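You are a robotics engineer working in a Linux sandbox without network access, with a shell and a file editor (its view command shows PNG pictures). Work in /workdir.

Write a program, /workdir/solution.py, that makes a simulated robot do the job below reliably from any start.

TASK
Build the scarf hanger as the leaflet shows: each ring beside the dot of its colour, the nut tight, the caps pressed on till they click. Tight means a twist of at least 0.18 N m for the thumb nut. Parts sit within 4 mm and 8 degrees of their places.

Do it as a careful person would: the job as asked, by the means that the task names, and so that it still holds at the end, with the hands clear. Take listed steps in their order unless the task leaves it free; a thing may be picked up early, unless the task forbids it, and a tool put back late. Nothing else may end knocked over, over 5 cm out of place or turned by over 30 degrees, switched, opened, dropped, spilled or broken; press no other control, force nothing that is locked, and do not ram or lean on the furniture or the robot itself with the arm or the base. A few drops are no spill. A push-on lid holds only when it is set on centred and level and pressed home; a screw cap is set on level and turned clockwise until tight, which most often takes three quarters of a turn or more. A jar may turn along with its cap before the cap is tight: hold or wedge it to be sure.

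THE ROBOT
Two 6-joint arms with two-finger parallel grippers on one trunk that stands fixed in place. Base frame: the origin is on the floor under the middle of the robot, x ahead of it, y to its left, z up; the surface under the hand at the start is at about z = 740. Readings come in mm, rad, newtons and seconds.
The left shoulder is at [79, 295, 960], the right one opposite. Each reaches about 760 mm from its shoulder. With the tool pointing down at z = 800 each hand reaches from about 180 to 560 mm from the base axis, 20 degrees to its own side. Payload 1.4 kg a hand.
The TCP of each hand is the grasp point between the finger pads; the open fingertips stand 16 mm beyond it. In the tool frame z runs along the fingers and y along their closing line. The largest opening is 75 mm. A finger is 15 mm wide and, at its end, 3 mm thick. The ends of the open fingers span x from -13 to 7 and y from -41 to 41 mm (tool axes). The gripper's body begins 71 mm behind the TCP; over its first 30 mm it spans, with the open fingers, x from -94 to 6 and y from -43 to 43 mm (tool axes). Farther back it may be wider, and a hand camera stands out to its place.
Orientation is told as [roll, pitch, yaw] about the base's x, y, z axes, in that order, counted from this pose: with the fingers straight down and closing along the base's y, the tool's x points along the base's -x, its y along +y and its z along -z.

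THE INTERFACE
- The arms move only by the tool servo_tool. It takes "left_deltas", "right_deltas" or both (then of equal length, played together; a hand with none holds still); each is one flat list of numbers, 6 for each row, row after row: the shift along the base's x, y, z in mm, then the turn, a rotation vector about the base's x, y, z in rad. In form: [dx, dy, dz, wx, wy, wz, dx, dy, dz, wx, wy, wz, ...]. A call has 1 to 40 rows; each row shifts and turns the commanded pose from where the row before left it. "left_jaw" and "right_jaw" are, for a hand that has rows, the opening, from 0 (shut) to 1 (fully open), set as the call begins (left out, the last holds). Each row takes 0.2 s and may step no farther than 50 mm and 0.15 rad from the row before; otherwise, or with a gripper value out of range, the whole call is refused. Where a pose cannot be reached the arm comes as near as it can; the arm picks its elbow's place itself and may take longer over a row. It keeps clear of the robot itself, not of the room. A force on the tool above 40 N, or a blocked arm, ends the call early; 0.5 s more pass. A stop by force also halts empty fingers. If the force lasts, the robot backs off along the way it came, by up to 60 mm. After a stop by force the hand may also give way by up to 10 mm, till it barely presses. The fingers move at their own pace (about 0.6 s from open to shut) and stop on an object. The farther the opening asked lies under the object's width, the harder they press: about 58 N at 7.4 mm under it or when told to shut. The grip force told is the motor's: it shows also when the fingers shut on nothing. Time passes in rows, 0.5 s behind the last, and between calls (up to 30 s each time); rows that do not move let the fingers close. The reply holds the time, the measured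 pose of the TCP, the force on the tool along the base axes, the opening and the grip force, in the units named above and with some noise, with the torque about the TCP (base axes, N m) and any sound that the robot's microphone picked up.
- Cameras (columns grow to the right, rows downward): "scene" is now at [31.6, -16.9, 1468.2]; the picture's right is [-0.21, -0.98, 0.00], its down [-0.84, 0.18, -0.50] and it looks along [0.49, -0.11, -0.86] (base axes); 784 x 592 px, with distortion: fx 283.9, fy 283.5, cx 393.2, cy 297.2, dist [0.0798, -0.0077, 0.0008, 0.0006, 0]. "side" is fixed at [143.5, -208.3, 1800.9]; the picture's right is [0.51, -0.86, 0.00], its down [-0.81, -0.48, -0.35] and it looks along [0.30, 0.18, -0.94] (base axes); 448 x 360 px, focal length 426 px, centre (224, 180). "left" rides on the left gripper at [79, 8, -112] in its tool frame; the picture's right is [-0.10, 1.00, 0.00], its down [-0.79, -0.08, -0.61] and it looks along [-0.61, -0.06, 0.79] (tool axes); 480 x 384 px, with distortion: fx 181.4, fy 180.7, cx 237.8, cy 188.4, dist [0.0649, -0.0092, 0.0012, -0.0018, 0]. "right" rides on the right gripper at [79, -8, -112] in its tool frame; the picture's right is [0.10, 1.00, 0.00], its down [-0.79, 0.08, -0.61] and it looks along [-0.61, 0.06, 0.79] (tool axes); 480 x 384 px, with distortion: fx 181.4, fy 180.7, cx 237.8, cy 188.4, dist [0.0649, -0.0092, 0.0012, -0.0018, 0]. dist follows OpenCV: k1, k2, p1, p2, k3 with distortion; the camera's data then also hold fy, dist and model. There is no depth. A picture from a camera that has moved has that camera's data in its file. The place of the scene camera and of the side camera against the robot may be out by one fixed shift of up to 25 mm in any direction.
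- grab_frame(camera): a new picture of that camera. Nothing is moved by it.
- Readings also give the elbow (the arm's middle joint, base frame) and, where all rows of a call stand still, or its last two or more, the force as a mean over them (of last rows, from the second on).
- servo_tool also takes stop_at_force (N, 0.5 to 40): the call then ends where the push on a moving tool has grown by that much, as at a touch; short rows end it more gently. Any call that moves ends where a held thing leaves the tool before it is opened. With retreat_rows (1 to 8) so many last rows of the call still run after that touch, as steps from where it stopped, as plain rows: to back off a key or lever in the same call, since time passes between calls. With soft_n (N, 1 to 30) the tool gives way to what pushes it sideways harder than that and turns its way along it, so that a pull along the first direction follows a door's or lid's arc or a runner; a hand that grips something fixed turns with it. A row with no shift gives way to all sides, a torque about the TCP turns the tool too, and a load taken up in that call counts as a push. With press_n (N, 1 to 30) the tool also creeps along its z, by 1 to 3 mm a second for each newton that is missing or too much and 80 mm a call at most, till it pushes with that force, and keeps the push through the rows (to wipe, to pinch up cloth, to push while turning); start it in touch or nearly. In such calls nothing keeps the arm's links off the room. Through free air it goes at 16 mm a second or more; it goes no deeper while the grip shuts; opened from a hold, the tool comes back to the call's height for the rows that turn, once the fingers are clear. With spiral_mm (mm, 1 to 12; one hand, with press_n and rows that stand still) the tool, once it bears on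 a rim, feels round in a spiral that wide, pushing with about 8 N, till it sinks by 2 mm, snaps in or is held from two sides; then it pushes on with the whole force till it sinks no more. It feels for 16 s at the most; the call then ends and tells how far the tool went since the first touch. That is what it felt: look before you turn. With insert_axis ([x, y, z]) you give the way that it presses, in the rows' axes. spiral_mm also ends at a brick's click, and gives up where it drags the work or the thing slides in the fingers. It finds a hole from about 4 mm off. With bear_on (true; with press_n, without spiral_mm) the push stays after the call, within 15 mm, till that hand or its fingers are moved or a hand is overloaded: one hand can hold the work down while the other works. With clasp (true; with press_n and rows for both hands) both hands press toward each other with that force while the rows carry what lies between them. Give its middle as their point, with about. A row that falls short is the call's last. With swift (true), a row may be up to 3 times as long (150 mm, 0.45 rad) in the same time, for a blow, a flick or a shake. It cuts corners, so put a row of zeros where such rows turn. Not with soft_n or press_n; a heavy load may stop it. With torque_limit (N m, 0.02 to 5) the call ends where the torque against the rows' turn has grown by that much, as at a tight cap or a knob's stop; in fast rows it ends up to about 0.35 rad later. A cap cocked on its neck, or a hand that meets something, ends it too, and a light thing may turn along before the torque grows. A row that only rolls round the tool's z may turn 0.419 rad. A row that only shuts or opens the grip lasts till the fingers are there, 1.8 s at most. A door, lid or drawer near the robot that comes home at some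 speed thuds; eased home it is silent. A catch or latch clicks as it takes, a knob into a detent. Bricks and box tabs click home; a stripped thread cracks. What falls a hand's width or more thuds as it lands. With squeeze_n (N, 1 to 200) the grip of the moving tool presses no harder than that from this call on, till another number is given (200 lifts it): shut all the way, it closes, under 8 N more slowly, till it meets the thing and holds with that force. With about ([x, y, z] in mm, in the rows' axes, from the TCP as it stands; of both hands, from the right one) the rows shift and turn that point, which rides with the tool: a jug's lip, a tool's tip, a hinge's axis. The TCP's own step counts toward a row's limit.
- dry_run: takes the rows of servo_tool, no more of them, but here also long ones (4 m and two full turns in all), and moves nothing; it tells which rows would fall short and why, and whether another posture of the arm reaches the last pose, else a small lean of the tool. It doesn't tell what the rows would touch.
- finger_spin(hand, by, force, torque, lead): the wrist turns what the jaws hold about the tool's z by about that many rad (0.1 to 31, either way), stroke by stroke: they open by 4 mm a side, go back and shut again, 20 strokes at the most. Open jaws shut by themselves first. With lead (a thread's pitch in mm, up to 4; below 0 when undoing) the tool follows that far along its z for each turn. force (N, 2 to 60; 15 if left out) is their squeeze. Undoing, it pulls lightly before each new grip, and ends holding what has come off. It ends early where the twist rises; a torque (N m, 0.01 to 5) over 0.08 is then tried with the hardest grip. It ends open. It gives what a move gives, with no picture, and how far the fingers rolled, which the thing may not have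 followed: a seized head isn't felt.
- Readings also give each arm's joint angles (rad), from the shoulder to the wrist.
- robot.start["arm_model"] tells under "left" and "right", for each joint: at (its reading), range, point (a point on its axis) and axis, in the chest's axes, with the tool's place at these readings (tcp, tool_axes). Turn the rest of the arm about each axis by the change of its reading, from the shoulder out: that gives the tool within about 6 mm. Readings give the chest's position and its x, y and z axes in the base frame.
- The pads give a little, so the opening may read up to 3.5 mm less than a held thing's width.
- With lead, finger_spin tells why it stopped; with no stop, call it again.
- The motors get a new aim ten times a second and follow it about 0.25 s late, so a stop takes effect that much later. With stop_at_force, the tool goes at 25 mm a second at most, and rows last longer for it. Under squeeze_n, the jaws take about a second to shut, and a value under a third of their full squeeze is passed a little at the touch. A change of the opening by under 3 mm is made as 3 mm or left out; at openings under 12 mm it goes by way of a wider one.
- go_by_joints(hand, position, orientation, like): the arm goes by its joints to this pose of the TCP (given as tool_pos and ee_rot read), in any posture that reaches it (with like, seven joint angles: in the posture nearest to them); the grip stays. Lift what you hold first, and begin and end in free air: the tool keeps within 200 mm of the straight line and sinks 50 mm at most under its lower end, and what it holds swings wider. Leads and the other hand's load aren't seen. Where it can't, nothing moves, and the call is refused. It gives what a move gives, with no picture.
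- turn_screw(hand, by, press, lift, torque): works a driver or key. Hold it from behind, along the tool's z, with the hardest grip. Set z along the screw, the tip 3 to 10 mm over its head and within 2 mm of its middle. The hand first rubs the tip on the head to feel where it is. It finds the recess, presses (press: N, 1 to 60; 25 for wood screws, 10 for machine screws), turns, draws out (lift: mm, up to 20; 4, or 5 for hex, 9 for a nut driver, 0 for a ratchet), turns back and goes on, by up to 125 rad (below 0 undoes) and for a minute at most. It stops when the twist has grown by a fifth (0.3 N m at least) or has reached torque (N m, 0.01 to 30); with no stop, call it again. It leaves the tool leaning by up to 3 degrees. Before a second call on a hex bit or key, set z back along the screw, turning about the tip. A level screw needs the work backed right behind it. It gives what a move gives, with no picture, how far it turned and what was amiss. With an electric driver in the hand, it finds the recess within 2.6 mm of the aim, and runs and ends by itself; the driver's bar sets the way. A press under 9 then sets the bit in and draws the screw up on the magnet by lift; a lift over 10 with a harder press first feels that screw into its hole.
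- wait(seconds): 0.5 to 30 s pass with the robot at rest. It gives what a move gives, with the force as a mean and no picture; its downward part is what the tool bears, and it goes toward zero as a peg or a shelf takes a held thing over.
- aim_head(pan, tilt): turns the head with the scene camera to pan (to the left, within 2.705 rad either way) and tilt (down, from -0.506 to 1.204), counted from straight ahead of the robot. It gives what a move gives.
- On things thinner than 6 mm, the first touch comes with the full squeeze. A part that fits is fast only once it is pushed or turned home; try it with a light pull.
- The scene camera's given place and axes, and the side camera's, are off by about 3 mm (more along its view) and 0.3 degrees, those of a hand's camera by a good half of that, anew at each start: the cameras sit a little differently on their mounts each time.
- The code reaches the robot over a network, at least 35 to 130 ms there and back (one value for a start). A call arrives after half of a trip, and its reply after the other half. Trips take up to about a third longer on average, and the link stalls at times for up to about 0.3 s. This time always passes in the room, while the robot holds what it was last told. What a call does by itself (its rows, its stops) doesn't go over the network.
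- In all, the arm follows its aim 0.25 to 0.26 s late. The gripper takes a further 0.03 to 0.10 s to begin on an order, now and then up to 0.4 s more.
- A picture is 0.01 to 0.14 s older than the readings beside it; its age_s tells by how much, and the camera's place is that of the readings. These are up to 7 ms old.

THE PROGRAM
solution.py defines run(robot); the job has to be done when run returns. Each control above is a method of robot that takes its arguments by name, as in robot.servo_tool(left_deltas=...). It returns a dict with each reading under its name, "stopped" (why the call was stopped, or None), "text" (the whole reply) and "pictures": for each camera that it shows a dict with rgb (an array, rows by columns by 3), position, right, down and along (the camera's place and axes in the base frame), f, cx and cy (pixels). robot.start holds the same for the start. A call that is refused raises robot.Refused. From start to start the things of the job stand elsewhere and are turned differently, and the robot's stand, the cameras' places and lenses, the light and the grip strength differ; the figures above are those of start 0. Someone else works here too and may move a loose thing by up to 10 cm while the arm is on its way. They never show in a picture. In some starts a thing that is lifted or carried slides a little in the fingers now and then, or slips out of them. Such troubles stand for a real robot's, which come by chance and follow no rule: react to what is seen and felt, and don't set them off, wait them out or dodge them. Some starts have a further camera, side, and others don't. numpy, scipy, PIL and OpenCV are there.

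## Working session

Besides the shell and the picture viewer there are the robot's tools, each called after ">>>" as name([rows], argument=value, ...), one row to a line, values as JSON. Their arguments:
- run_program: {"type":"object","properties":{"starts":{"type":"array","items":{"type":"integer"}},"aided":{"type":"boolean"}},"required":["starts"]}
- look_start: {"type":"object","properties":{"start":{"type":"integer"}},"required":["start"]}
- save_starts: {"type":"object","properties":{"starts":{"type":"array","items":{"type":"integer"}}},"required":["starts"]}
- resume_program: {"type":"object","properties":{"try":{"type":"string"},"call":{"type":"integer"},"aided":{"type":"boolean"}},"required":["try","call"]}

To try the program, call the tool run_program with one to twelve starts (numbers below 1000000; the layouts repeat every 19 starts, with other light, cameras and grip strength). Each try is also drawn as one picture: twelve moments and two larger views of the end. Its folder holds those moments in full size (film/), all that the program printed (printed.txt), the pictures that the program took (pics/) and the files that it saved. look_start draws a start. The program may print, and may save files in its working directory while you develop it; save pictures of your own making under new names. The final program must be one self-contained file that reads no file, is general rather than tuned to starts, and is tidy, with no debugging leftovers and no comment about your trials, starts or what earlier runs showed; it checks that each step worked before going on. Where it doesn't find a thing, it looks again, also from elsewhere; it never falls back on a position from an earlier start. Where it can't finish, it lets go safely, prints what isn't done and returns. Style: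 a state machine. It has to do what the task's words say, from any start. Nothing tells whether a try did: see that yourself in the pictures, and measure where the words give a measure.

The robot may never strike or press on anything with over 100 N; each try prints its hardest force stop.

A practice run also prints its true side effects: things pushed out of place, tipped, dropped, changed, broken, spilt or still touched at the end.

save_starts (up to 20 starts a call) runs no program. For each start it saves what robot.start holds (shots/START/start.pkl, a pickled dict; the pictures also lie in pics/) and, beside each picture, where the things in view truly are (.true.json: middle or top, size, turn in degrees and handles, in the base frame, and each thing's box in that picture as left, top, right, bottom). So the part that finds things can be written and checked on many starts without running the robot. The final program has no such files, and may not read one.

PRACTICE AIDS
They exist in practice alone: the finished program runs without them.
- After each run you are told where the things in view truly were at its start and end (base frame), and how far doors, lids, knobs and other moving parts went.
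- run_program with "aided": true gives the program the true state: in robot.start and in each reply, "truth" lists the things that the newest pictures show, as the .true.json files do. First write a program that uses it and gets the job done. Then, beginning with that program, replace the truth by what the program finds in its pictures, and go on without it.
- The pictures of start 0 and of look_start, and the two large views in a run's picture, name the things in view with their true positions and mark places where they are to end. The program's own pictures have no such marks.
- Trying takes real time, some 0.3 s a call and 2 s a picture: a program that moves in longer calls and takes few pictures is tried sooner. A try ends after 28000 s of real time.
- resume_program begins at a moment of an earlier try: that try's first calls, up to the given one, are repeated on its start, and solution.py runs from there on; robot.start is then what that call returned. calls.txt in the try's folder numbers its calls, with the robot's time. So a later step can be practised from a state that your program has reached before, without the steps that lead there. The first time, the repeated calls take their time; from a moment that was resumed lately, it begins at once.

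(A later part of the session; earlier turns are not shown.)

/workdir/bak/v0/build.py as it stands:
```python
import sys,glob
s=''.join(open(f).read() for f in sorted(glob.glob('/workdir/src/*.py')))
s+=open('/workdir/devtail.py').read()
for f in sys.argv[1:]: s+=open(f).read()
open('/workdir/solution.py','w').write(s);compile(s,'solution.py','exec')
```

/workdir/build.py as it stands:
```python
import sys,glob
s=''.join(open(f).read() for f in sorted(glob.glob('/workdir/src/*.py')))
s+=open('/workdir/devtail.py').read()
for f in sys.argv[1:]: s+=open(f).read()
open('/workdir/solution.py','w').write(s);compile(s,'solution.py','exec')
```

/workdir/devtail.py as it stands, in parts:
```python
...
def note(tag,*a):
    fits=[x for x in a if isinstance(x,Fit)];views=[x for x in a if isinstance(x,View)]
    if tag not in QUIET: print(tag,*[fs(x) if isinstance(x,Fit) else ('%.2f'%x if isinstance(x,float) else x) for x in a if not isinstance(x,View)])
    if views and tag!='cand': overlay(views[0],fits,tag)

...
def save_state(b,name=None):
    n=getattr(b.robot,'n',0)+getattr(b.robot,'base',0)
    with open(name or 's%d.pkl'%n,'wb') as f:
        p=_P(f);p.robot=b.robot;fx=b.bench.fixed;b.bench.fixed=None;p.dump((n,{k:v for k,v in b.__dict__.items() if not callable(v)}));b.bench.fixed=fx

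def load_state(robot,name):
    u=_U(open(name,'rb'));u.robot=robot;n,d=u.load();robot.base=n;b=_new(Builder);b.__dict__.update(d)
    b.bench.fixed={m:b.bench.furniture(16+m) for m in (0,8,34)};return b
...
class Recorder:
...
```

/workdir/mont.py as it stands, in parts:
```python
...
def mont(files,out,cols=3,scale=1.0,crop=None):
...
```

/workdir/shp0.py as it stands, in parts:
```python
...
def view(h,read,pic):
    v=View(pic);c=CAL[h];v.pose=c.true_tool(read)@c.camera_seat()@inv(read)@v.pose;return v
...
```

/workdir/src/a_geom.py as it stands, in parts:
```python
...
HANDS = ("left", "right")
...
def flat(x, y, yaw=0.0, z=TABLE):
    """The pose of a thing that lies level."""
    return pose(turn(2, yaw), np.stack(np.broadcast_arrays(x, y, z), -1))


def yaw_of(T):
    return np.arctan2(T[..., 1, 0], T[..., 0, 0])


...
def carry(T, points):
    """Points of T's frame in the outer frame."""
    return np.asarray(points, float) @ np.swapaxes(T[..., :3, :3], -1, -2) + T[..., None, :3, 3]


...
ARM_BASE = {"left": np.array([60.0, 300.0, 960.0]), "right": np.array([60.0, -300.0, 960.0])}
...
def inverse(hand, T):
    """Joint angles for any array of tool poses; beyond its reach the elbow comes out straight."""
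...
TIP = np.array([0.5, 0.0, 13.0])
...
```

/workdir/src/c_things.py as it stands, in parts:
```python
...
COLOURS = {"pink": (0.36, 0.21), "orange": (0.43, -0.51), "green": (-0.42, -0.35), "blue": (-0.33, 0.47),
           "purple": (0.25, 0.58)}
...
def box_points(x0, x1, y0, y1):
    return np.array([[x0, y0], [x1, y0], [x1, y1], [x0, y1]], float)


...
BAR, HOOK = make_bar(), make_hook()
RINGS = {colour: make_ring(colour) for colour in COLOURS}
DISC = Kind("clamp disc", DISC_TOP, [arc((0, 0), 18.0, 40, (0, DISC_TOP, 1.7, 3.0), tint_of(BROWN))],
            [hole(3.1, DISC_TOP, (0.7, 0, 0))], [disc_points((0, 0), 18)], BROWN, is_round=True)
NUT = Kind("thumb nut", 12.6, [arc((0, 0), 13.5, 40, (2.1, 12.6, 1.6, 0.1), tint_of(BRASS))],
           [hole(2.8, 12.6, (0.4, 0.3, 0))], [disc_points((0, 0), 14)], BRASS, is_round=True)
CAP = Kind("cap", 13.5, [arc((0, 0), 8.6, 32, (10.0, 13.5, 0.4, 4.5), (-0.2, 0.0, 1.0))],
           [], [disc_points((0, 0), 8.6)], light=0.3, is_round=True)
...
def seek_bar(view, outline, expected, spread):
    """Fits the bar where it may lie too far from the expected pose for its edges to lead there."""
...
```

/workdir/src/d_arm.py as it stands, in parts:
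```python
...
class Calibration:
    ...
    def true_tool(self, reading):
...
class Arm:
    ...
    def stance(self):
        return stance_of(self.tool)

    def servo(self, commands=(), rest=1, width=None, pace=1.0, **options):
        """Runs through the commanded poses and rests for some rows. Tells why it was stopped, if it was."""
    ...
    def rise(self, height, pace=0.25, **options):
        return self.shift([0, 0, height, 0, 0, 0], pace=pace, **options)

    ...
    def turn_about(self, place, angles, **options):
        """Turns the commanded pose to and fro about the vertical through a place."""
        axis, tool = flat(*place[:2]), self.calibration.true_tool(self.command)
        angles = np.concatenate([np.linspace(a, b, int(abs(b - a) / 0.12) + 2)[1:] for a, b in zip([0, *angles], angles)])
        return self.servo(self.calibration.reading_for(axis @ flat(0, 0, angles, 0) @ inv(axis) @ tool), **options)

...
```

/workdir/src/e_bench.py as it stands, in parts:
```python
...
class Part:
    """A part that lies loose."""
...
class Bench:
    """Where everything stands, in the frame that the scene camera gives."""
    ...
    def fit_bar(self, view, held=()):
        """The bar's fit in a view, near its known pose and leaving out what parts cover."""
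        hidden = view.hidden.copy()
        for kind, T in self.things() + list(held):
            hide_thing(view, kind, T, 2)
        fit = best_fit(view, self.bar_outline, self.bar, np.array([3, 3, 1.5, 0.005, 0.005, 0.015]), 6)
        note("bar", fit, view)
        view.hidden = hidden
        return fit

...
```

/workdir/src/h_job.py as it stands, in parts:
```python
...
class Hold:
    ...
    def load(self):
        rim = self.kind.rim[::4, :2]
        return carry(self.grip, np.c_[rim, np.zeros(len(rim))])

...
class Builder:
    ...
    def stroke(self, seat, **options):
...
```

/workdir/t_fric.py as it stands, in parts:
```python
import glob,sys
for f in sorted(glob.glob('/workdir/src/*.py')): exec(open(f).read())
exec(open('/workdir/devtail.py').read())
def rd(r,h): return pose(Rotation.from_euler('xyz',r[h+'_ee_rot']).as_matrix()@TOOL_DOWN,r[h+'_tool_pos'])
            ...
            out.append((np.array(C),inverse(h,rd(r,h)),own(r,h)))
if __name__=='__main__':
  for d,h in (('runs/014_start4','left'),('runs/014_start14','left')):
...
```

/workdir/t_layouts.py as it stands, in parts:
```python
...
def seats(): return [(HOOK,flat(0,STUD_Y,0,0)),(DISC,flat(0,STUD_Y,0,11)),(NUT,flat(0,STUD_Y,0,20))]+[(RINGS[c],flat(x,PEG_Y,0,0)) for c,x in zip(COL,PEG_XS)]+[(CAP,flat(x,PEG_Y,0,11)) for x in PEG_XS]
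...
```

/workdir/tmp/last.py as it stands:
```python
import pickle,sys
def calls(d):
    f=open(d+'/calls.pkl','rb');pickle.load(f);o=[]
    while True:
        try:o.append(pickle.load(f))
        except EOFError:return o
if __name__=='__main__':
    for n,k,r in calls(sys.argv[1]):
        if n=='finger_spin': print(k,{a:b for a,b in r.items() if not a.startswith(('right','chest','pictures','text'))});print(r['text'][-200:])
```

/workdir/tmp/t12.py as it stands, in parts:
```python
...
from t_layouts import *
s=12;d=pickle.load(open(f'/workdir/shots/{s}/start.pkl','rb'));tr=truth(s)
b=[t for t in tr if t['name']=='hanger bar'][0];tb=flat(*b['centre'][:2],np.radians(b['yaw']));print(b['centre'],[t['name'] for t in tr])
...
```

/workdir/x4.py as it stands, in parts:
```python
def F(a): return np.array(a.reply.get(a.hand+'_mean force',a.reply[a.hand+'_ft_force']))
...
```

View /workdir/tmp/a.png

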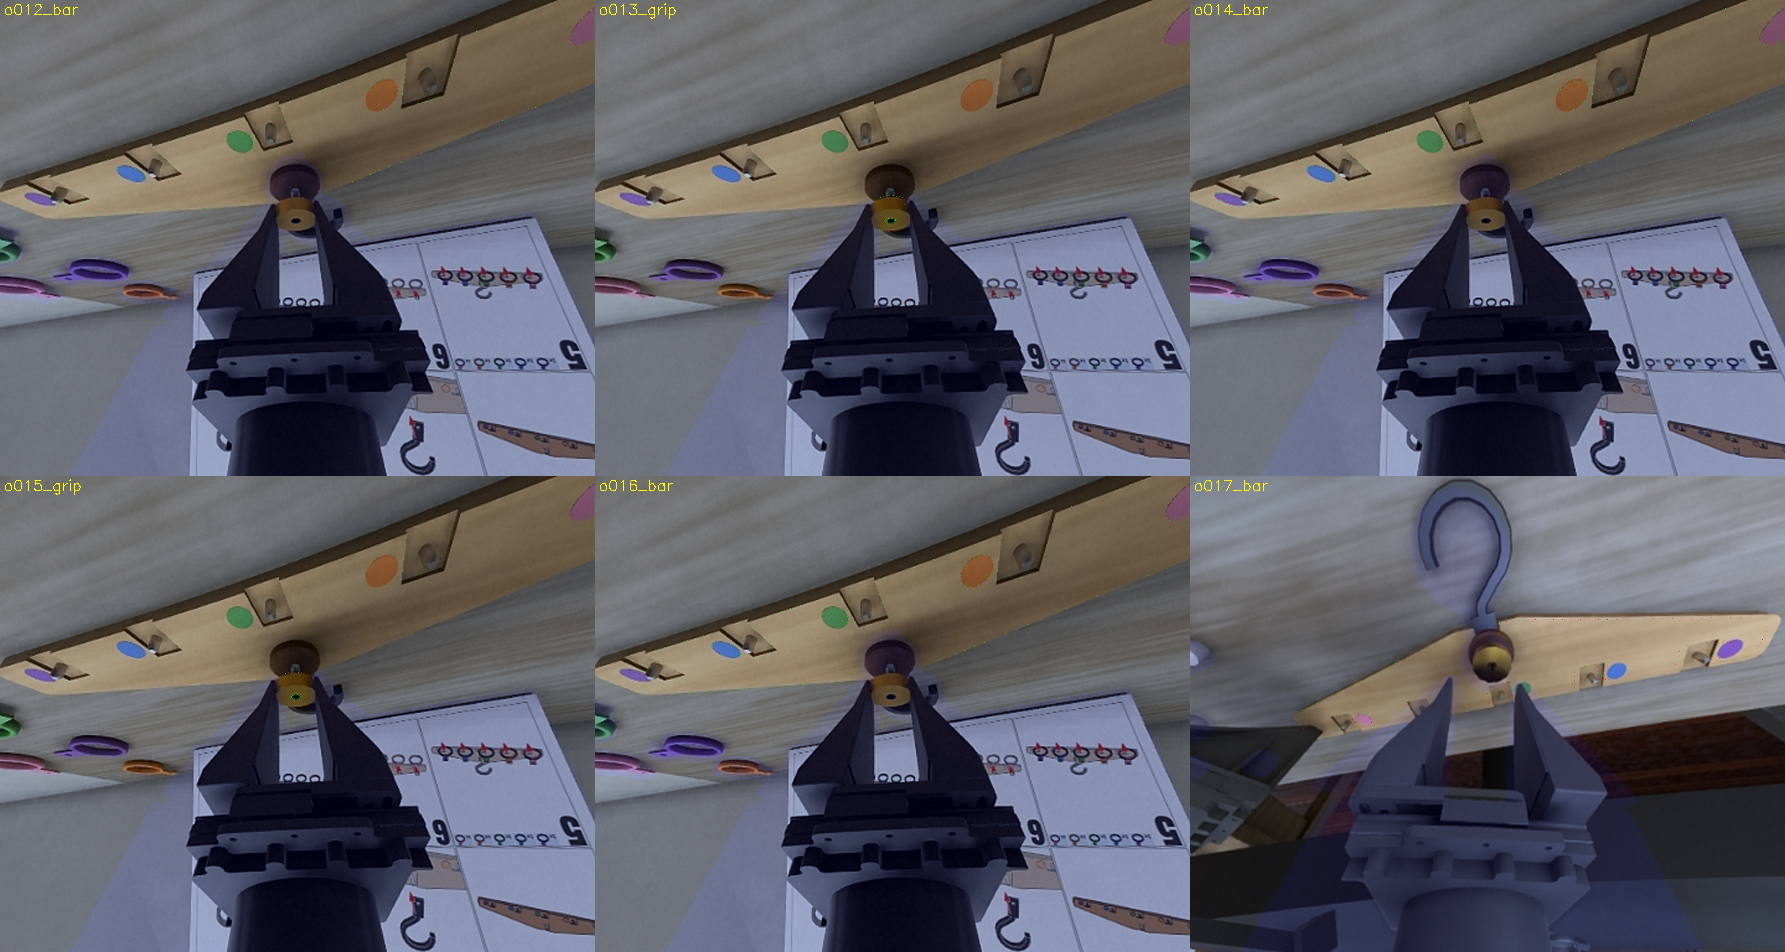

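View /workdir/runs/021_start4/film.png

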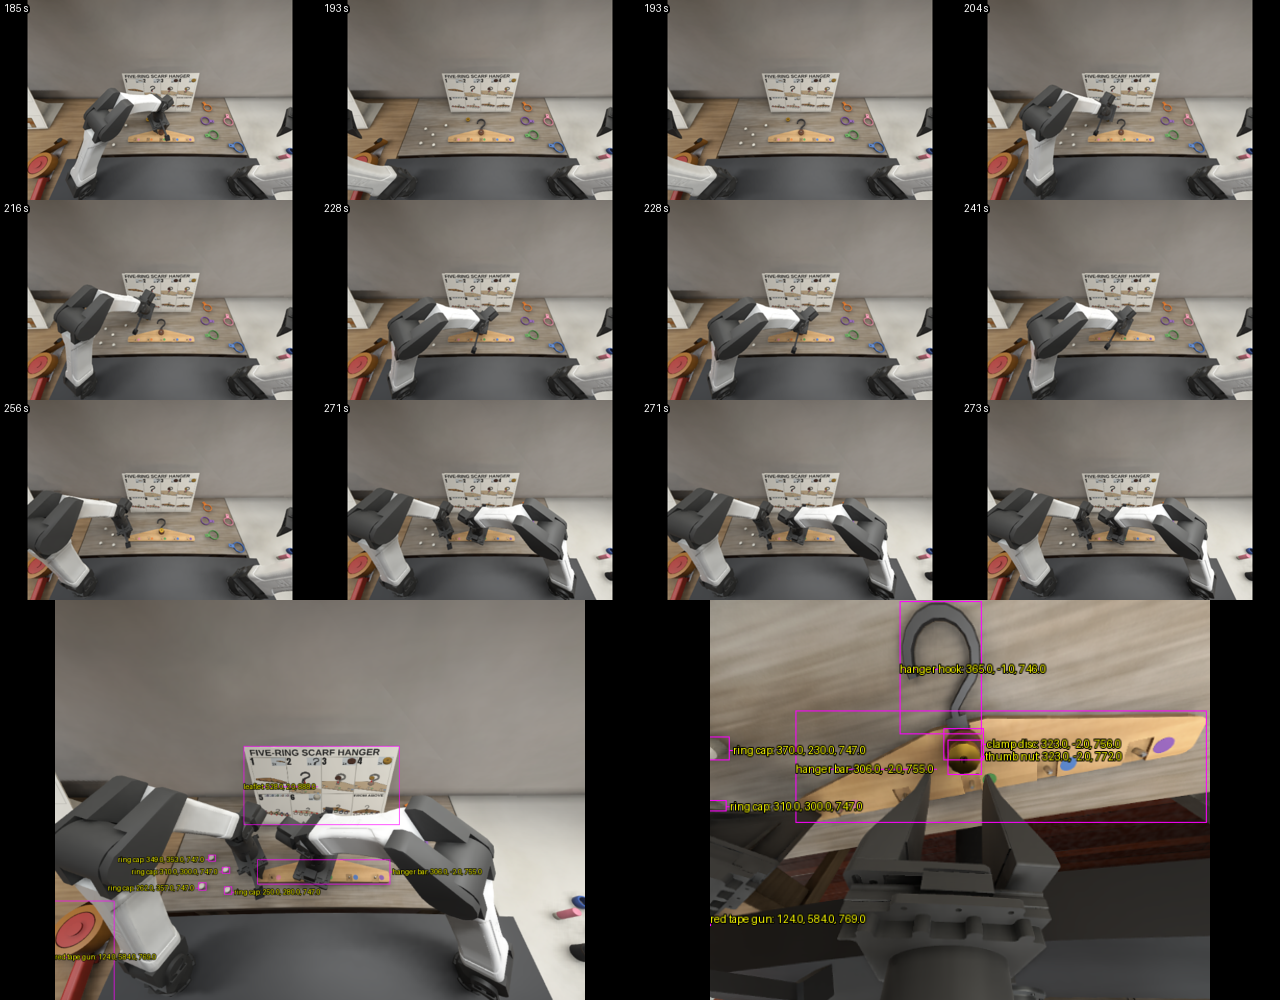

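```bash
cd /workdir && python3 - <<'E'
p='src/e_bench.py';s=open(p).read()
s=s.replace('''        note("bar", fit, view)
        view.hidden = hidden''','''        if fit.share < 0.65:
            wider = seek_bar(view, self.bar_outline, self.bar, np.array([10, 10, 1, 0.003, 0.003, 0.06]))
            fit = max(fit, wider, key=lambda fit: fit.count)
        note("bar", fit, view)
        view.hidden = hidden''')
open(p,'w').write(s)
E
cat > x6.py <<'E'
def T(a): return np.array(a.reply[a.hand+'_torque'])
def run(robot):
    robot=Recorder(robot);b=load_state(robot,'/workdir/runs/021_start4/s142.pkl');seat=b.bench.seats[2]
    a,hp,lo,hi=b.spin
    def p(n): print(n,a.stance,F(a),T(a),a.width,a.reply['stopped'],'lag %.3f'%(inverse(a.hand,a.command)-inverse(a.hand,a.reading))[5],'helper',a.reply[hp.hand+'_ft_force'],'bar',b.bench.bar[:2,3],'%.1f'%np.degrees(yaw_of(b.bench.bar)))
    for k in range(20):
        save_state(b);b.stroke(seat,squeeze_n=15);c=a.calibration.true_tool(a.command);c=carry(c,[TIP])[0]
        st=a.turn_about(c,[lo-hi],rest=2,torque_limit=.12);p('turned')
        if st: break
        a.servo(width=42,rest=3);a.turn_about(c,[hi-lo],rest=2)
    save_state(b);a.servo(width=0,rest=4,squeeze_n=200)
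    for k in range(14):
        a.turn_about(c,[-.04],rest=3);p('more');
        if 'crack' in a.reply['text']: print(a.reply['text'][-200:]);break
        save_state(b)
    print([k for k in a.reply if not k.startswith(('left','right'))])
E
python3 build.py x4.py x6.py
```

```text
(no output)
```

>>> resume_program(try="021_start4", call=142)

```text
start 4: the program ran to its end; ended at 495 s after 73 calls; force stops 0; side effects: hanger nut is still touched; picture: runs/022_start4/film.png
truly, at the start (base frame, mm): hanger bar middle [300.0, 2.0, 755.0], turned -90.0 degrees; hanger ring middle [409.0, -441.0, 746.0], turned -98.0 degrees; hanger ring middle [514.0, -327.0, 746.0], turned -66.0 degrees; hanger ring middle [307.0, -310.0, 746.0], turned 8.0 degrees; hanger ring middle [241.0, -430.0, 746.0], turned -9.0 degrees; hanger ring middle [401.0, -306.0, 746.0], turned 173.0 degrees; hanger hook middle [483.0, 387.0, 746.0], turned -67.0 degrees; clamp disc middle [485.0, 269.0, 744.0], turned -32.0 degrees; thumb nut middle [410.0, 89.0, 746.0], turned 44.0 degrees; ring cap middle [310.0, 300.0, 747.0], turned -158.0 degrees; ring cap middle [250.0, 280.0, 747.0], turned -122.0 degrees; ring cap middle [262.0, 357.0, 747.0], turned 88.0 degrees; ring cap middle [370.0, 230.0, 747.0], turned -27.0 degrees; ring cap middle [349.0, 353.0, 747.0], turned 45.0 degrees; rolled undercap middle [110.0, -625.0, 775.0], turned -90.0 degrees; leaflet middle [528.0, 2.0, 888.0], turned -90.0 degrees
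truly, at the end (base frame, mm): hanger bar middle [308.0, 3.0, 756.0], turned -118.0 degrees; hanger ring middle [409.0, -441.0, 746.0], turned -98.0 degrees; hanger ring middle [514.0, -327.0, 746.0], turned -66.0 degrees; hanger ring middle [307.0, -310.0, 746.0], turned 8.0 degrees; hanger ring middle [241.0, -430.0, 746.0], turned -9.0 degrees; hanger ring middle [401.0, -306.0, 746.0], turned 173.0 degrees; hanger hook middle [362.0, -24.0, 746.0], turned -115.0 degrees; clamp disc middle [323.0, -5.0, 756.0], turned -67.0 degrees; thumb nut middle [323.0, -5.0, 766.0], turned 16.0 degrees; ring cap middle [310.0, 300.0, 747.0], turned -158.0 degrees; ring cap middle [250.0, 280.0, 747.0], turned -122.0 degrees; ring cap middle [262.0, 357.0, 747.0], turned 88.0 degrees; ring cap middle [370.0, 230.0, 747.0], turned -27.0 degrees; ring cap middle [349.0, 353.0, 747.0], turned 45.0 degrees; leaflet middle [528.0, 2.0, 888.0], turned -90.0 degrees; red tape gun middle [124.0, 584.0, 769.0], turned 10.0 degrees
per [-0.3, 0.7, 10.2] bar [306.93 -11.64] -90.3
turned [319.97 -13.49  21.12   0.42  -0.02] [-1.2 -1.4  0.5] [ 0.05  0.02 -0.01] 25.6 stopped in row 21 (right hand): the torque grew by the amount asked; the commanded pose is now the measured one lag 0.000 helper [-0.2, 0.6, 0.1] bar [305.85 -11.92] -90.4
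more [320.76 -12.58  21.1    0.4   -0.02] [0.   0.11 0.09] [ 0.05 -0.02  0.09] 25.2 None lag -0.015 helper [0.4, 0.3, 1.2] bar [305.85 -11.92] -90.4
more [320.64 -12.25  21.12   0.36  -0.02] [1.01 1.2  0.05] [-0.06  0.04  0.1 ] 25.2 None lag -0.012 helper [0.8, 0.3, 0.9] bar [305.85 -11.92] -90.4
more [320.31 -11.42  21.22   0.33  -0.02] [1.37 1.44 0.19] [0.02 0.03 0.09] 25.2 None lag -0.018 helper [-0.1, 1.0, 0.4] bar [305.85 -11.92] -90.4
more [320.59 -11.19  21.24   0.28  -0.02] [2.04 1.8  0.  ] [-0.01  0.03  0.1 ] 25.2 None lag -0.014 helper [0.4, 0.4, 0.5] bar [305.85 -11.92] -90.4
more [319.88 -11.37  21.17   0.24  -0.02] [ 0.68  1.49 -0.4 ] [-0.03  0.03  0.12] 25.2 None lag -0.016 helper [-0.9, -0.2, 0.5] bar [305.85 -11.92] -90.4
more [320.04 -10.35  21.26   0.2   -0.02] [0.36 0.61 0.53] [ 0.02 -0.04  0.08] 25.2 None lag -0.014 helper [0.1, -0.7, 0.3] bar [305.85 -11.92] -90.4
more [320.42 -10.03  21.37   0.16  -0.02] [ 1.    1.79 -0.07] [-0.02  0.01  0.07] 25.2 None lag -0.010 helper [-0.1, -0.6, 0.5] bar [305.85 -11.92] -90.4
more [320.81 -10.8   21.3    0.12  -0.02] [ 1.99  2.54 -0.03] [-0.06  0.    0.09] 25.2 None lag -0.012 helper [0.1, -0.2, 0.3] bar [305.85 -11.92] -90.4
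more [320.3  -10.88  21.34   0.08  -0.02] [1.22 1.5  0.46] [ 0.04 -0.01  0.09] 25.2 None lag -0.014 helper [-0.2, 0.7, -0.5] bar [305.85 -11.92] -90.4
more [320.48  -9.98  21.24   0.04  -0.02] [0.96 1.4  0.14] [-0.05 -0.06  0.07] 25.2 None lag -0.010 helper [-0.5, 0.6, 1.3] bar [305.85 -11.92] -90.4
more [320.66  -9.94  21.16  -0.    -0.02] [2.12 2.58 0.02] [-0.09  0.08  0.13] 25.0 None lag -0.013 helper [0.7, 0.7, 0.6] bar [305.85 -11.92] -90.4
more [320.16 -10.14  21.2   -0.04  -0.02] [ 1.07  1.42 -0.42] [ 0.06 -0.11  0.07] 25.0 None lag -0.014 helper [0.2, -0.2, 0.3] bar [305.85 -11.92] -90.4
more [320.82  -9.01  21.28  -0.08  -0.02] [0.87 1.35 0.02] [-0.03 -0.03  0.1 ] 25.0 None lag -0.012 helper [-0.2, 0.3, 0.7] bar [305.85 -11.92] -90.4
more [320.73  -9.58  21.33  -0.12  -0.02] [1.56 1.35 0.49] [0.08 0.01 0.09] 25.0 None lag -0.016 helper [0.8, 0.7, 0.8] bar [305.85 -11.92] -90.4
['stopped', 'text', 'time', 'chest position', 'chest axes', 'head pan, tilt', 'pictures']
```

```bash
cd /workdir && head -14 runs/022_start4/printed.txt | cut -c1-260; tail -50 runs/022_start4/calls.txt | head -8 | cut -c1-200
```

```text
turned [323.26  -6.93  23.13  -1.08  -0.01] [-0.52  0.15  0.04] [ 0.09 -0.12  0.01] 25.6 None lag -0.017 helper [-0.7, 1.4, 10.7] bar [306.71  -8.36] -90.2
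turned [322.92  -7.13  21.35  -1.09  -0.01] [1.21 2.01 0.02] [-0.07  0.    0.06] 25.6 None lag -0.014 helper [-0.7, 0.6, 11.6] bar [306.43  -8.2 ] -90.1
turned [322.95  -7.68  21.96  -1.09  -0.02] [0.52 1.01 0.1 ] [-0.01  0.01  0.05] 25.6 None lag -0.013 helper [-1.0, 1.5, 9.6] bar [306.59  -9.04] -90.2
turned [323.15  -8.22  22.16  -1.09  -0.01] [1.02 1.36 0.13] [-0.03 -0.01  0.05] 25.6 None lag -0.011 helper [-0.6, 1.5, 9.7] bar [306.35  -9.23] -90.1
turned [322.22  -8.34  21.08  -1.09  -0.01] [ 1.56  1.68 -0.04] [ 0.   -0.01  0.01] 25.6 None lag -0.011 helper [-0.7, 1.1, 10.9] bar [306.    -9.28] -90.0
turned [322.42  -8.59  21.78  -1.09  -0.02] [1.19 2.08 0.32] [-0.01 -0.02  0.06] 25.6 None lag -0.010 helper [-0.5, 0.4, 10.5] bar [305.83 -10.75] -90.4
turned [323.27  -9.88  22.    -1.09  -0.01] [1.3  1.73 0.14] [ 0.03 -0.05  0.04] 25.6 None lag -0.019 helper [0.4, 0.7, 9.9] bar [306.14 -10.91] -90.4
turned [323.46  -9.92  21.8   -1.09  -0.01] [1.46 2.25 0.36] [-0.05  0.02  0.04] 25.6 None lag -0.012 helper [-0.3, 0.6, 11.0] bar [306.2  -11.09] -90.2
turned [322.41  -9.99  21.1   -1.09  -0.02] [0.09 1.24 0.01] [0.01 0.07 0.03] 25.6 None lag -0.015 helper [-0.3, 0.7, 10.2] bar [306.93 -11.64] -90.3
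turned [319.97 -13.49  21.12   0.42  -0.02] [-1.2 -1.4  0.5] [ 0.05  0.02 -0.01] 25.6 stopped in row 21 (right hand): the torque grew by the amount asked; the commanded pose is now the measured one lag 0.000 helper [-0.2, 0.6, 0.1] bar [305.85 -11.92] -90.4
more [320.76 -12.58  21.1    0.4   -0.02] [0.   0.11 0.09] [ 0.05 -0.02  0.09] 25.2 None lag -0.015 helper [0.4, 0.3, 1.2] bar [305.85 -11.92] -90.4
more [320.64 -12.25  21.12   0.36  -0.02] [1.01 1.2  0.05] [-0.06  0.04  0.1 ] 25.2 None lag -0.012 helper [0.8, 0.3, 0.9] bar [305.85 -11.92] -90.4
more [320.31 -11.42  21.22   0.33  -0.02] [1.37 1.44 0.19] [0.02 0.03 0.09] 25.2 None lag -0.018 helper [-0.1, 1.0, 0.4] bar [305.85 -11.92] -90.4
more [320.59 -11.19  21.24   0.28  -0.02] [2.04 1.8  0.  ] [-0.01  0.03  0.1 ] 25.2 None lag -0.014 helper [0.4, 0.4, 0.5] bar [305.85 -11.92] -90.4
166 357.9 s servo_tool
167 358.0 s grab_frame
168 359.1 s servo_tool
169 361.6 s servo_tool
170 369.6 s servo_tool
171 371.1 s servo_tool
172 378.7 s servo_tool
173 378.9 s grab_frame
```

```bash
cd /workdir && ls runs/022_start4/*.pkl | xargs -n1 basename | tr '\n' ' '; cat > x6.py <<'E'
def T(a): return np.array(a.reply[a.hand+'_torque'])
def run(robot):
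    robot=Recorder(robot);b=load_state(robot,'/workdir/runs/022_start4/s200.pkl');seat=b.bench.seats[2]
    a,hp,lo,hi=b.spin
    def p(n): print(n,a.stance[[0,1,3]],F(a),T(a)[2],a.width,a.reply['stopped'],'lag %.3f'%(inverse(a.hand,a.command)-inverse(a.hand,a.reading))[5],'hp',a.reply[hp.hand+'_ft_force'],a.reply['text'].split('head pan')[1].split('\n',1)[-1][:100].replace('\n','; '))
    hp.note(a.reply);hp.command=hp.reading;hp.rise(-12);c=a.stance[:3]
    a.servo(width=0,rest=4,squeeze_n=200)
    for k in range(26):
        a.turn_about(c,[-.05],rest=3);p('more');
        if 'crack' in a.reply['text']: print(a.reply['text'][-200:]);break
E
python3 build.py x4.py x6.py
```

```text
calls.pkl s142.pkl s148.pkl s154.pkl s160.pkl s166.pkl s172.pkl s178.pkl s184.pkl s190.pkl s196.pkl s200.pkl s202.pkl s203.pkl s204.pkl s205.pkl s206.pkl s207.pkl s208.pkl s209.pkl s210.pkl s211.pkl s212.pkl s213.pkl s214.pkl s215.pkl 
```

>>> resume_program(try="022_start4", call=200)

```text
start 4: the program ran to its end; ended at 513 s after 28 calls; force stops 0; side effects: hanger bar is still touched; hanger nut is still touched; picture: runs/023_start4/film.png
truly, at the start (base frame, mm): hanger bar middle [300.0, 2.0, 755.0], turned -90.0 degrees; hanger ring middle [409.0, -441.0, 746.0], turned -98.0 degrees; hanger ring middle [514.0, -327.0, 746.0], turned -66.0 degrees; hanger ring middle [307.0, -310.0, 746.0], turned 8.0 degrees; hanger ring middle [241.0, -430.0, 746.0], turned -9.0 degrees; hanger ring middle [401.0, -306.0, 746.0], turned 173.0 degrees; hanger hook middle [483.0, 387.0, 746.0], turned -67.0 degrees; clamp disc middle [485.0, 269.0, 744.0], turned -32.0 degrees; thumb nut middle [410.0, 89.0, 746.0], turned 44.0 degrees; ring cap middle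 [310.0, 300.0, 747.0], turned -158.0 degrees; ring cap middle [250.0, 280.0, 747.0], turned -122.0 degrees; ring cap middle [262.0, 357.0, 747.0], turned 88.0 degrees; ring cap middle [370.0, 230.0, 747.0], turned -27.0 degrees; ring cap middle [349.0, 353.0, 747.0], turned 45.0 degrees; rolled undercap middle [110.0, -625.0, 775.0], turned -90.0 degrees; leaflet middle [528.0, 2.0, 888.0], turned -90.0 degrees
truly, at the end (base frame, mm): hanger bar middle [279.0, -8.0, 756.0], turned -99.0 degrees; hanger ring middle [409.0, -441.0, 746.0], turned -98.0 degrees; hanger ring middle [307.0, -310.0, 746.0], turned 8.0 degrees; hanger ring middle [241.0, -430.0, 746.0], turned -9.0 degrees; hanger ring middle [401.0, -306.0, 746.0], turned 173.0 degrees; hanger hook middle [338.0, -16.0, 746.0], turned -96.0 degrees; clamp disc middle [296.0, -11.0, 756.0], turned -48.0 degrees; thumb nut middle [296.0, -11.0, 767.0], turned -8.0 degrees; ring cap middle [310.0, 300.0, 747.0], turned -158.0 degrees; ring cap middle [250.0, 280.0, 747.0], turned -122.0 degrees; ring cap middle [262.0, 357.0, 747.0], turned 88.0 degrees; ring cap middle [370.0, 230.0, 747.0], turned -27.0 degrees; ring cap middle [349.0, 353.0, 747.0], turned 45.0 degrees; leaflet middle [528.0, 2.0, 888.0], turned -90.0 degrees; red tape gun middle [124.0, 584.0, 769.0], turned 10.0 degrees
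49]
more [316.96 -13.83   0.17] [-0.19 -0.24  0.65] 0.26 25.2 None lag -0.038 hp [-0.9, 2.4, 11.1] , tilt: [-0.002, 0.949]
more [316.72 -13.82   0.13] [ 0.26 -0.34  0.42] 0.27 25.2 None lag -0.051 hp [-1.6, 0.7, 12.0] , tilt: [-0.002, 0.949]
more [314.26 -14.49   0.08] [-3.04 -2.73  0.45] 0.32 25.2 None lag -0.049 hp [-0.8, 1.5, 13.0] , tilt: [-0.002, 0.949]
more [314.4  -14.35   0.04] [-0.2   0.25  0.86] 0.36 25.2 None lag -0.057 hp [-1.0, 1.1, 11.0] , tilt: [-0.002, 0.949]
more [312.44 -14.33  -0.01] [ 0.12 -0.39  0.92] 0.4 25.2 None lag -0.057 hp [-1.6, 1.8, 12.1] , tilt: [-0.002, 0.949]
more [311.49 -14.41  -0.05] [-0.62 -0.77  1.16] 0.45 25.2 None lag -0.065 hp [-1.6, 1.7, 12.0] , tilt: [-0.002, 0.949]
more [309.05 -14.8   -0.1 ] [-2.66 -1.59  0.14] 0.44 25.2 None lag -0.067 hp [-1.5, 0.9, 11.4] , tilt: [-0.002, 0.949]
more [307.51 -14.78  -0.14] [-1.06 -0.08  0.47] 0.51 25.2 None lag -0.073 hp [-1.0, 1.6, 12.2] , tilt: [-0.002, 0.949]
more [307.03 -14.6   -0.18] [-0.35  0.21  1.05] 0.52 25.2 None lag -0.082 hp [-0.3, 2.1, 12.5] , tilt: [-0.002, 0.949]
more [305.11 -14.9   -0.23] [-1.09 -0.1   1.  ] 0.56 25.2 None lag -0.082 hp [-1.6, 2.5, 12.5] , tilt: [-0.002, 0.949]
more [304.36 -14.68  -0.27] [-1.49 -0.56  0.41] 0.57 25.2 None lag -0.092 hp [-0.8, 2.4, 12.2] , tilt: [-0.002, 0.949]
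more [302.31 -14.85  -0.32] [-3.01 -1.38  1.  ] 0.63 25.2 None lag -0.093 hp [-0.8, 1.9, 13.1] , tilt: [-0.002, 0.949]
more [301.19 -14.63  -0.36] [-1.11 -0.03  0.71] 0.67 25.2 None lag -0.100 hp [-0.6, 2.1, 12.4] , tilt: [-0.002, 0.949]
more [299.96 -14.72  -0.41] [-2.53 -0.75  1.19] 0.71 25.2 None lag -0.101 hp [-1.5, 2.5, 12.9] , tilt: [-0.002, 0.949]
more [298.31 -14.6   -0.45] [-3.44 -1.54  0.85] 0.78 25.4 None lag -0.109 hp [-0.9, 2.0, 12.4] , tilt: [-0.002, 0.949]
more [297.31 -14.39  -0.49] [-2.39 -0.12  0.87] 0.78 25.4 None lag -0.110 hp [-0.6, 2.1, 13.0] , tilt: [-0.002, 0.949]
more [296.37 -14.48  -0.54] [-2.29 -0.28  1.7 ] 0.8 25.6 None lag -0.118 hp [-0.2, 2.0, 11.3] , tilt: [-0.002, 0.949]
more [295.17 -14.48  -0.59] [-2.11 -0.14  0.94] 0.78 25.6 None lag -0.114 hp [0.1, 2.8, 12.1] , tilt: [-0.002, 0.949]
more [294.67 -14.07  -0.64] [-2.1   0.08  0.89] 0.75 26.0 None lag -0.109 hp [-1.0, 1.8, 12.0] , tilt: [-0.002, 0.949]
more [294.42 -13.46  -0.69] [-2.89  0.44  1.  ] 0.78 26.2 None lag -0.108 hp [-0.9, 2.8, 12.5] , tilt: [-0.002, 0.949]
more [294.23 -12.95  -0.75] [-2.79  0.29  1.  ] 0.67 26.7 None lag -0.106 hp [-0.2, 3.2, 11.6] , tilt: [-0.002, 0.949]
```

```bash
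cd /workdir && head -7 runs/023_start4/printed.txt | cut -c1-120; python3 - <<'E'
import sys;sys.path.insert(0,'tmp')
from last import calls
print(calls('runs/023_start4')[-1][2]['text'])
E
```

```text
more [320.54 -13.48   0.4 ] [ 0.54 -0.58  0.14] 0.13 25.2 None lag -0.027 hp [-1.5, 2.0, 12.5] , tilt: [-0.002, 0.949]
more [320.58 -13.25   0.35] [0.9 0.3 0.3] 0.13 25.2 None lag -0.029 hp [-2.2, 1.1, 11.6] , tilt: [-0.002, 0.949]
more [320.08 -13.42   0.31] [ 0.84 -0.35  0.39] 0.16 25.2 None lag -0.037 hp [-1.8, 2.2, 12.6] , tilt: [-0.002, 0.949]
more [319.14 -13.3    0.26] [1.49 0.16 0.3 ] 0.19 25.2 None lag -0.036 hp [-1.9, 1.8, 13.2] , tilt: [-0.002, 0.949]
more [318.79 -13.36   0.22] [1.53 1.   0.37] 0.21 25.2 None lag -0.038 hp [-1.1, 2.2, 11.6] , tilt: [-0.002, 0.949]
more [316.96 -13.83   0.17] [-0.19 -0.24  0.65] 0.26 25.2 None lag -0.038 hp [-0.9, 2.4, 11.1] , tilt: [-0.002, 0.949]
more [316.72 -13.82   0.13] [ 0.26 -0.34  0.42] 0.27 25.2 None lag -0.051 hp [-1.6, 0.7, 12.0] , tilt: [-0.002, 0.949]
time: 513.3
left_tool_pos: [281.9, 177.7, 766.6]
left_ee_rot: [-0.063, 0.012, 0.363]
left_ft_force: [-0.2, 3.2, 11.6]
left_mean force: [-0.44, 1.9, 11.74]
left_torque: [0.02, 0.02, -0.01]
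left_grip_width: 0.0
left_grip_force: 45.6
left_joint angles: [0.354, 0.389, 0.0, 2.327, 0.394, 1.517, 0.717]
left_elbow: [172.9, 258.0, 1204.1]
right_tool_pos: [295.4, -6.6, 779.8]
right_ee_rot: [-0.057, 0.063, -0.749]
right_ft_force: [-4.0, 0.0, 0.7]
right_mean force: [-2.79, 0.29, 1.0]
right_torque: [0.42, -0.31, 0.67]
right_grip_width: 26.7
right_grip_force: 60.3
right_joint angles: [0.75, 0.682, 0.0, 1.758, 0.763, 1.511, 1.497]
right_elbow: [196.1, -173.1, 1164.9]
right joints allow a turn about the tool's z of: [0.349, -3.84]
chest position: [-0.2, 0.1, 960.0]
chest axes: [[1.0, 0.0, 0.0002], [0.0, 1.0, 0.0001], [-0.0002, -0.0001, 1.0]]
head pan, tilt: [-0.002, 0.949]
```

```bash
cd /workdir && cat > t_layouts.py <<'E'
import glob,json,os,sys
for f in sorted(glob.glob('/workdir/src/*.py')): exec(compile(open(f).read(),f,'exec'))
exec(open('/workdir/devtail.py').read())
def truth(s):
    T={}
    for f in sorted(glob.glob(f'/workdir/shots/{s}/pics/*.true.json')):
        for t in json.load(open(f))['things']:
            if 'centre' in t: T[(t['name'],tuple(t['centre']))]=t
    return list(T.values())
COL=list(COLOURS)
def layout(s):
    d=pickle.load(open(f'/workdir/shots/{s}/start.pkl','rb'));tr=truth(s);fn=f'/workdir/tmp/lay{s}.pkl'
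    b=[t for t in tr if t['name']=='hanger bar'][0];tb=flat(*b['centre'][:2],np.radians(b['yaw']))
    lo,hi,lf,cs=pickle.load(open(fn,'rb'));ys=[t['centre'][1] for t in tr if t['name'] in('hanger ring','hanger hook','ring cap','thumb nut','clamp disc')]
    if abs(hi[1]-lo[1]-935)>25: c=(max(ys)+min(ys))/2;lo[1]=c-467;hi[1]=c+467
    class R: start=d
    B=Builder(R);B.bench=Bench(tb,COL,lo,hi,lf);cs=iter(cs)
    for t in tr:
        k={'hanger hook':HOOK,'clamp disc':DISC,'thumb nut':NUT,'ring cap':CAP}.get(t['name']) or (RINGS[next(cs)] if t['name']=='hanger ring' else None)
        if k: B.bench.parts.append(Part(k,flat(*t['centre'][:2],np.radians(t['yaw']))@flat(0,{HOOK:-43}.get(k,0 if k.is_round else 31),0,0)))
    return B
def draw(bench,extra=()):
    im=np.full((330,560,3),255,np.uint8);px=lambda P:np.round(np.c_[280-np.asarray(P)[:,1]*.42,350-np.asarray(P)[:,0]*.42]).astype(np.int32)
    cv2.polylines(im,[px(box_points(bench.low[0],bench.high[0],bench.low[1],bench.high[1]))],True,(0,0,0))
    cv2.fillPoly(im,[px(carry(bench.leaflet,np.c_[box_points(-210,210,0,115),np.zeros(4)]))],(200,200,200))
    for h in HANDS: cv2.circle(im,tuple(px([ARM_BASE[h]])[0].tolist()),int(500*.42),(200,220,200))
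    C={'pink':(200,120,255),'orange':(0,140,255),'green':(0,170,0),'blue':(255,80,0),'purple':(160,0,130)}
    for k,T,fill in [(BAR,bench.bar,1)]+[(p.kind,p.pose,1) for p in bench.parts]+[(k,T,0) for k,T in extra]:
        for pc in k.pieces:
            c=C.get(k.name.split()[0],(90,160,200) if k is BAR else (60,60,60));P=[px(carry(T,np.c_[pc,np.zeros(len(pc))]))]
            cv2.fillPoly(im,P,c) if fill else cv2.polylines(im,P,True,(0,0,255))
    return im
if __name__=='__main__':
    ims=[]
    for s in map(int,sys.argv[1:]) if sys.argv[1:] else range(19):
        B=layout(s);im=draw(B.bench,[(t.kind,B.bench.bar@t.pose) for t in B.bench.seats[:8]]);cv2.putText(im,str(s),(5,20),0,.7,(0,0,0),2);ims.append(im[:300])
        lt=[t for t in truth(s) if t['name']=='leaflet']
        print(s,B.bench.low,B.bench.leaflet[:2,3],'%.0f'%np.degrees(yaw_of(B.bench.leaflet)),[(t['centre'],t['yaw'],t.get('size')) for t in lt])
    import mont;mont.mont(ims,"/workdir/tmp/a.png",4,.8)
E
python3 t_layouts.py
```

```text
0 [ 300. -523.] [542.85 -38.72] -82 []
1 [ 250.  -412.5] [521.63  59.17] -88 []
2 [ 249. -466.] [529.13  57.43] -90 []
3 [ 350.  -529.5] [631.04 -53.  ] -90 []
4 [ 199. -468.] [471.83   3.41] -90 [([528.0, 2.0, 888.0], -90.0, [420.0, 115.0, 296.0])]
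5 [ 348.  -554.5] [ 619.14 -119.86] -87 []
6 [ 509. -588.] [ 689.25 -104.74] -89 []
7 [ 249. -470.] [530.28  -6.83] -90 []
8 [ 300. -468.] [582.85  -7.07] -89 []
9 [ 300. -517.] [564.   -39.22] -93 []
10 [ 249. -468.] [453.7  -18.58] -83 []
11 [ 349.  -566.5] [622.76 -53.93] -93 [([677.0, -57.0, 888.0], -93.0, [420.0, 115.0, 296.0])]
12 [ 351. -600.] [ 505.89 -273.6 ] -116 [([674.0, -108.0, 888.0], -89.0, [420.0, 115.0, 296.0])]
13 [ 349. -469.] [630.89  -6.93] -91 []
14 [ 299.  -457.5] [573.57 -18.12] -94 [([625.0, -21.0, 888.0], -94.0, [420.0, 115.0, 296.0])]
15 [ 299.  -508.5] [584.4   15.95] -89 [([639.0, 15.0, 888.0], -90.0, [420.0, 115.0, 296.0])]
16 [ 301. -527.] [583.04 -62.8 ] -89 []
17 [ 298.  -529.5] [579.47 -45.55] -90 [([633.0, -38.0, 888.0], -90.0, [420.0, 115.0, 296.0])]
18 [ 348. -620.] [ 631.74 -153.58] -90 []
```

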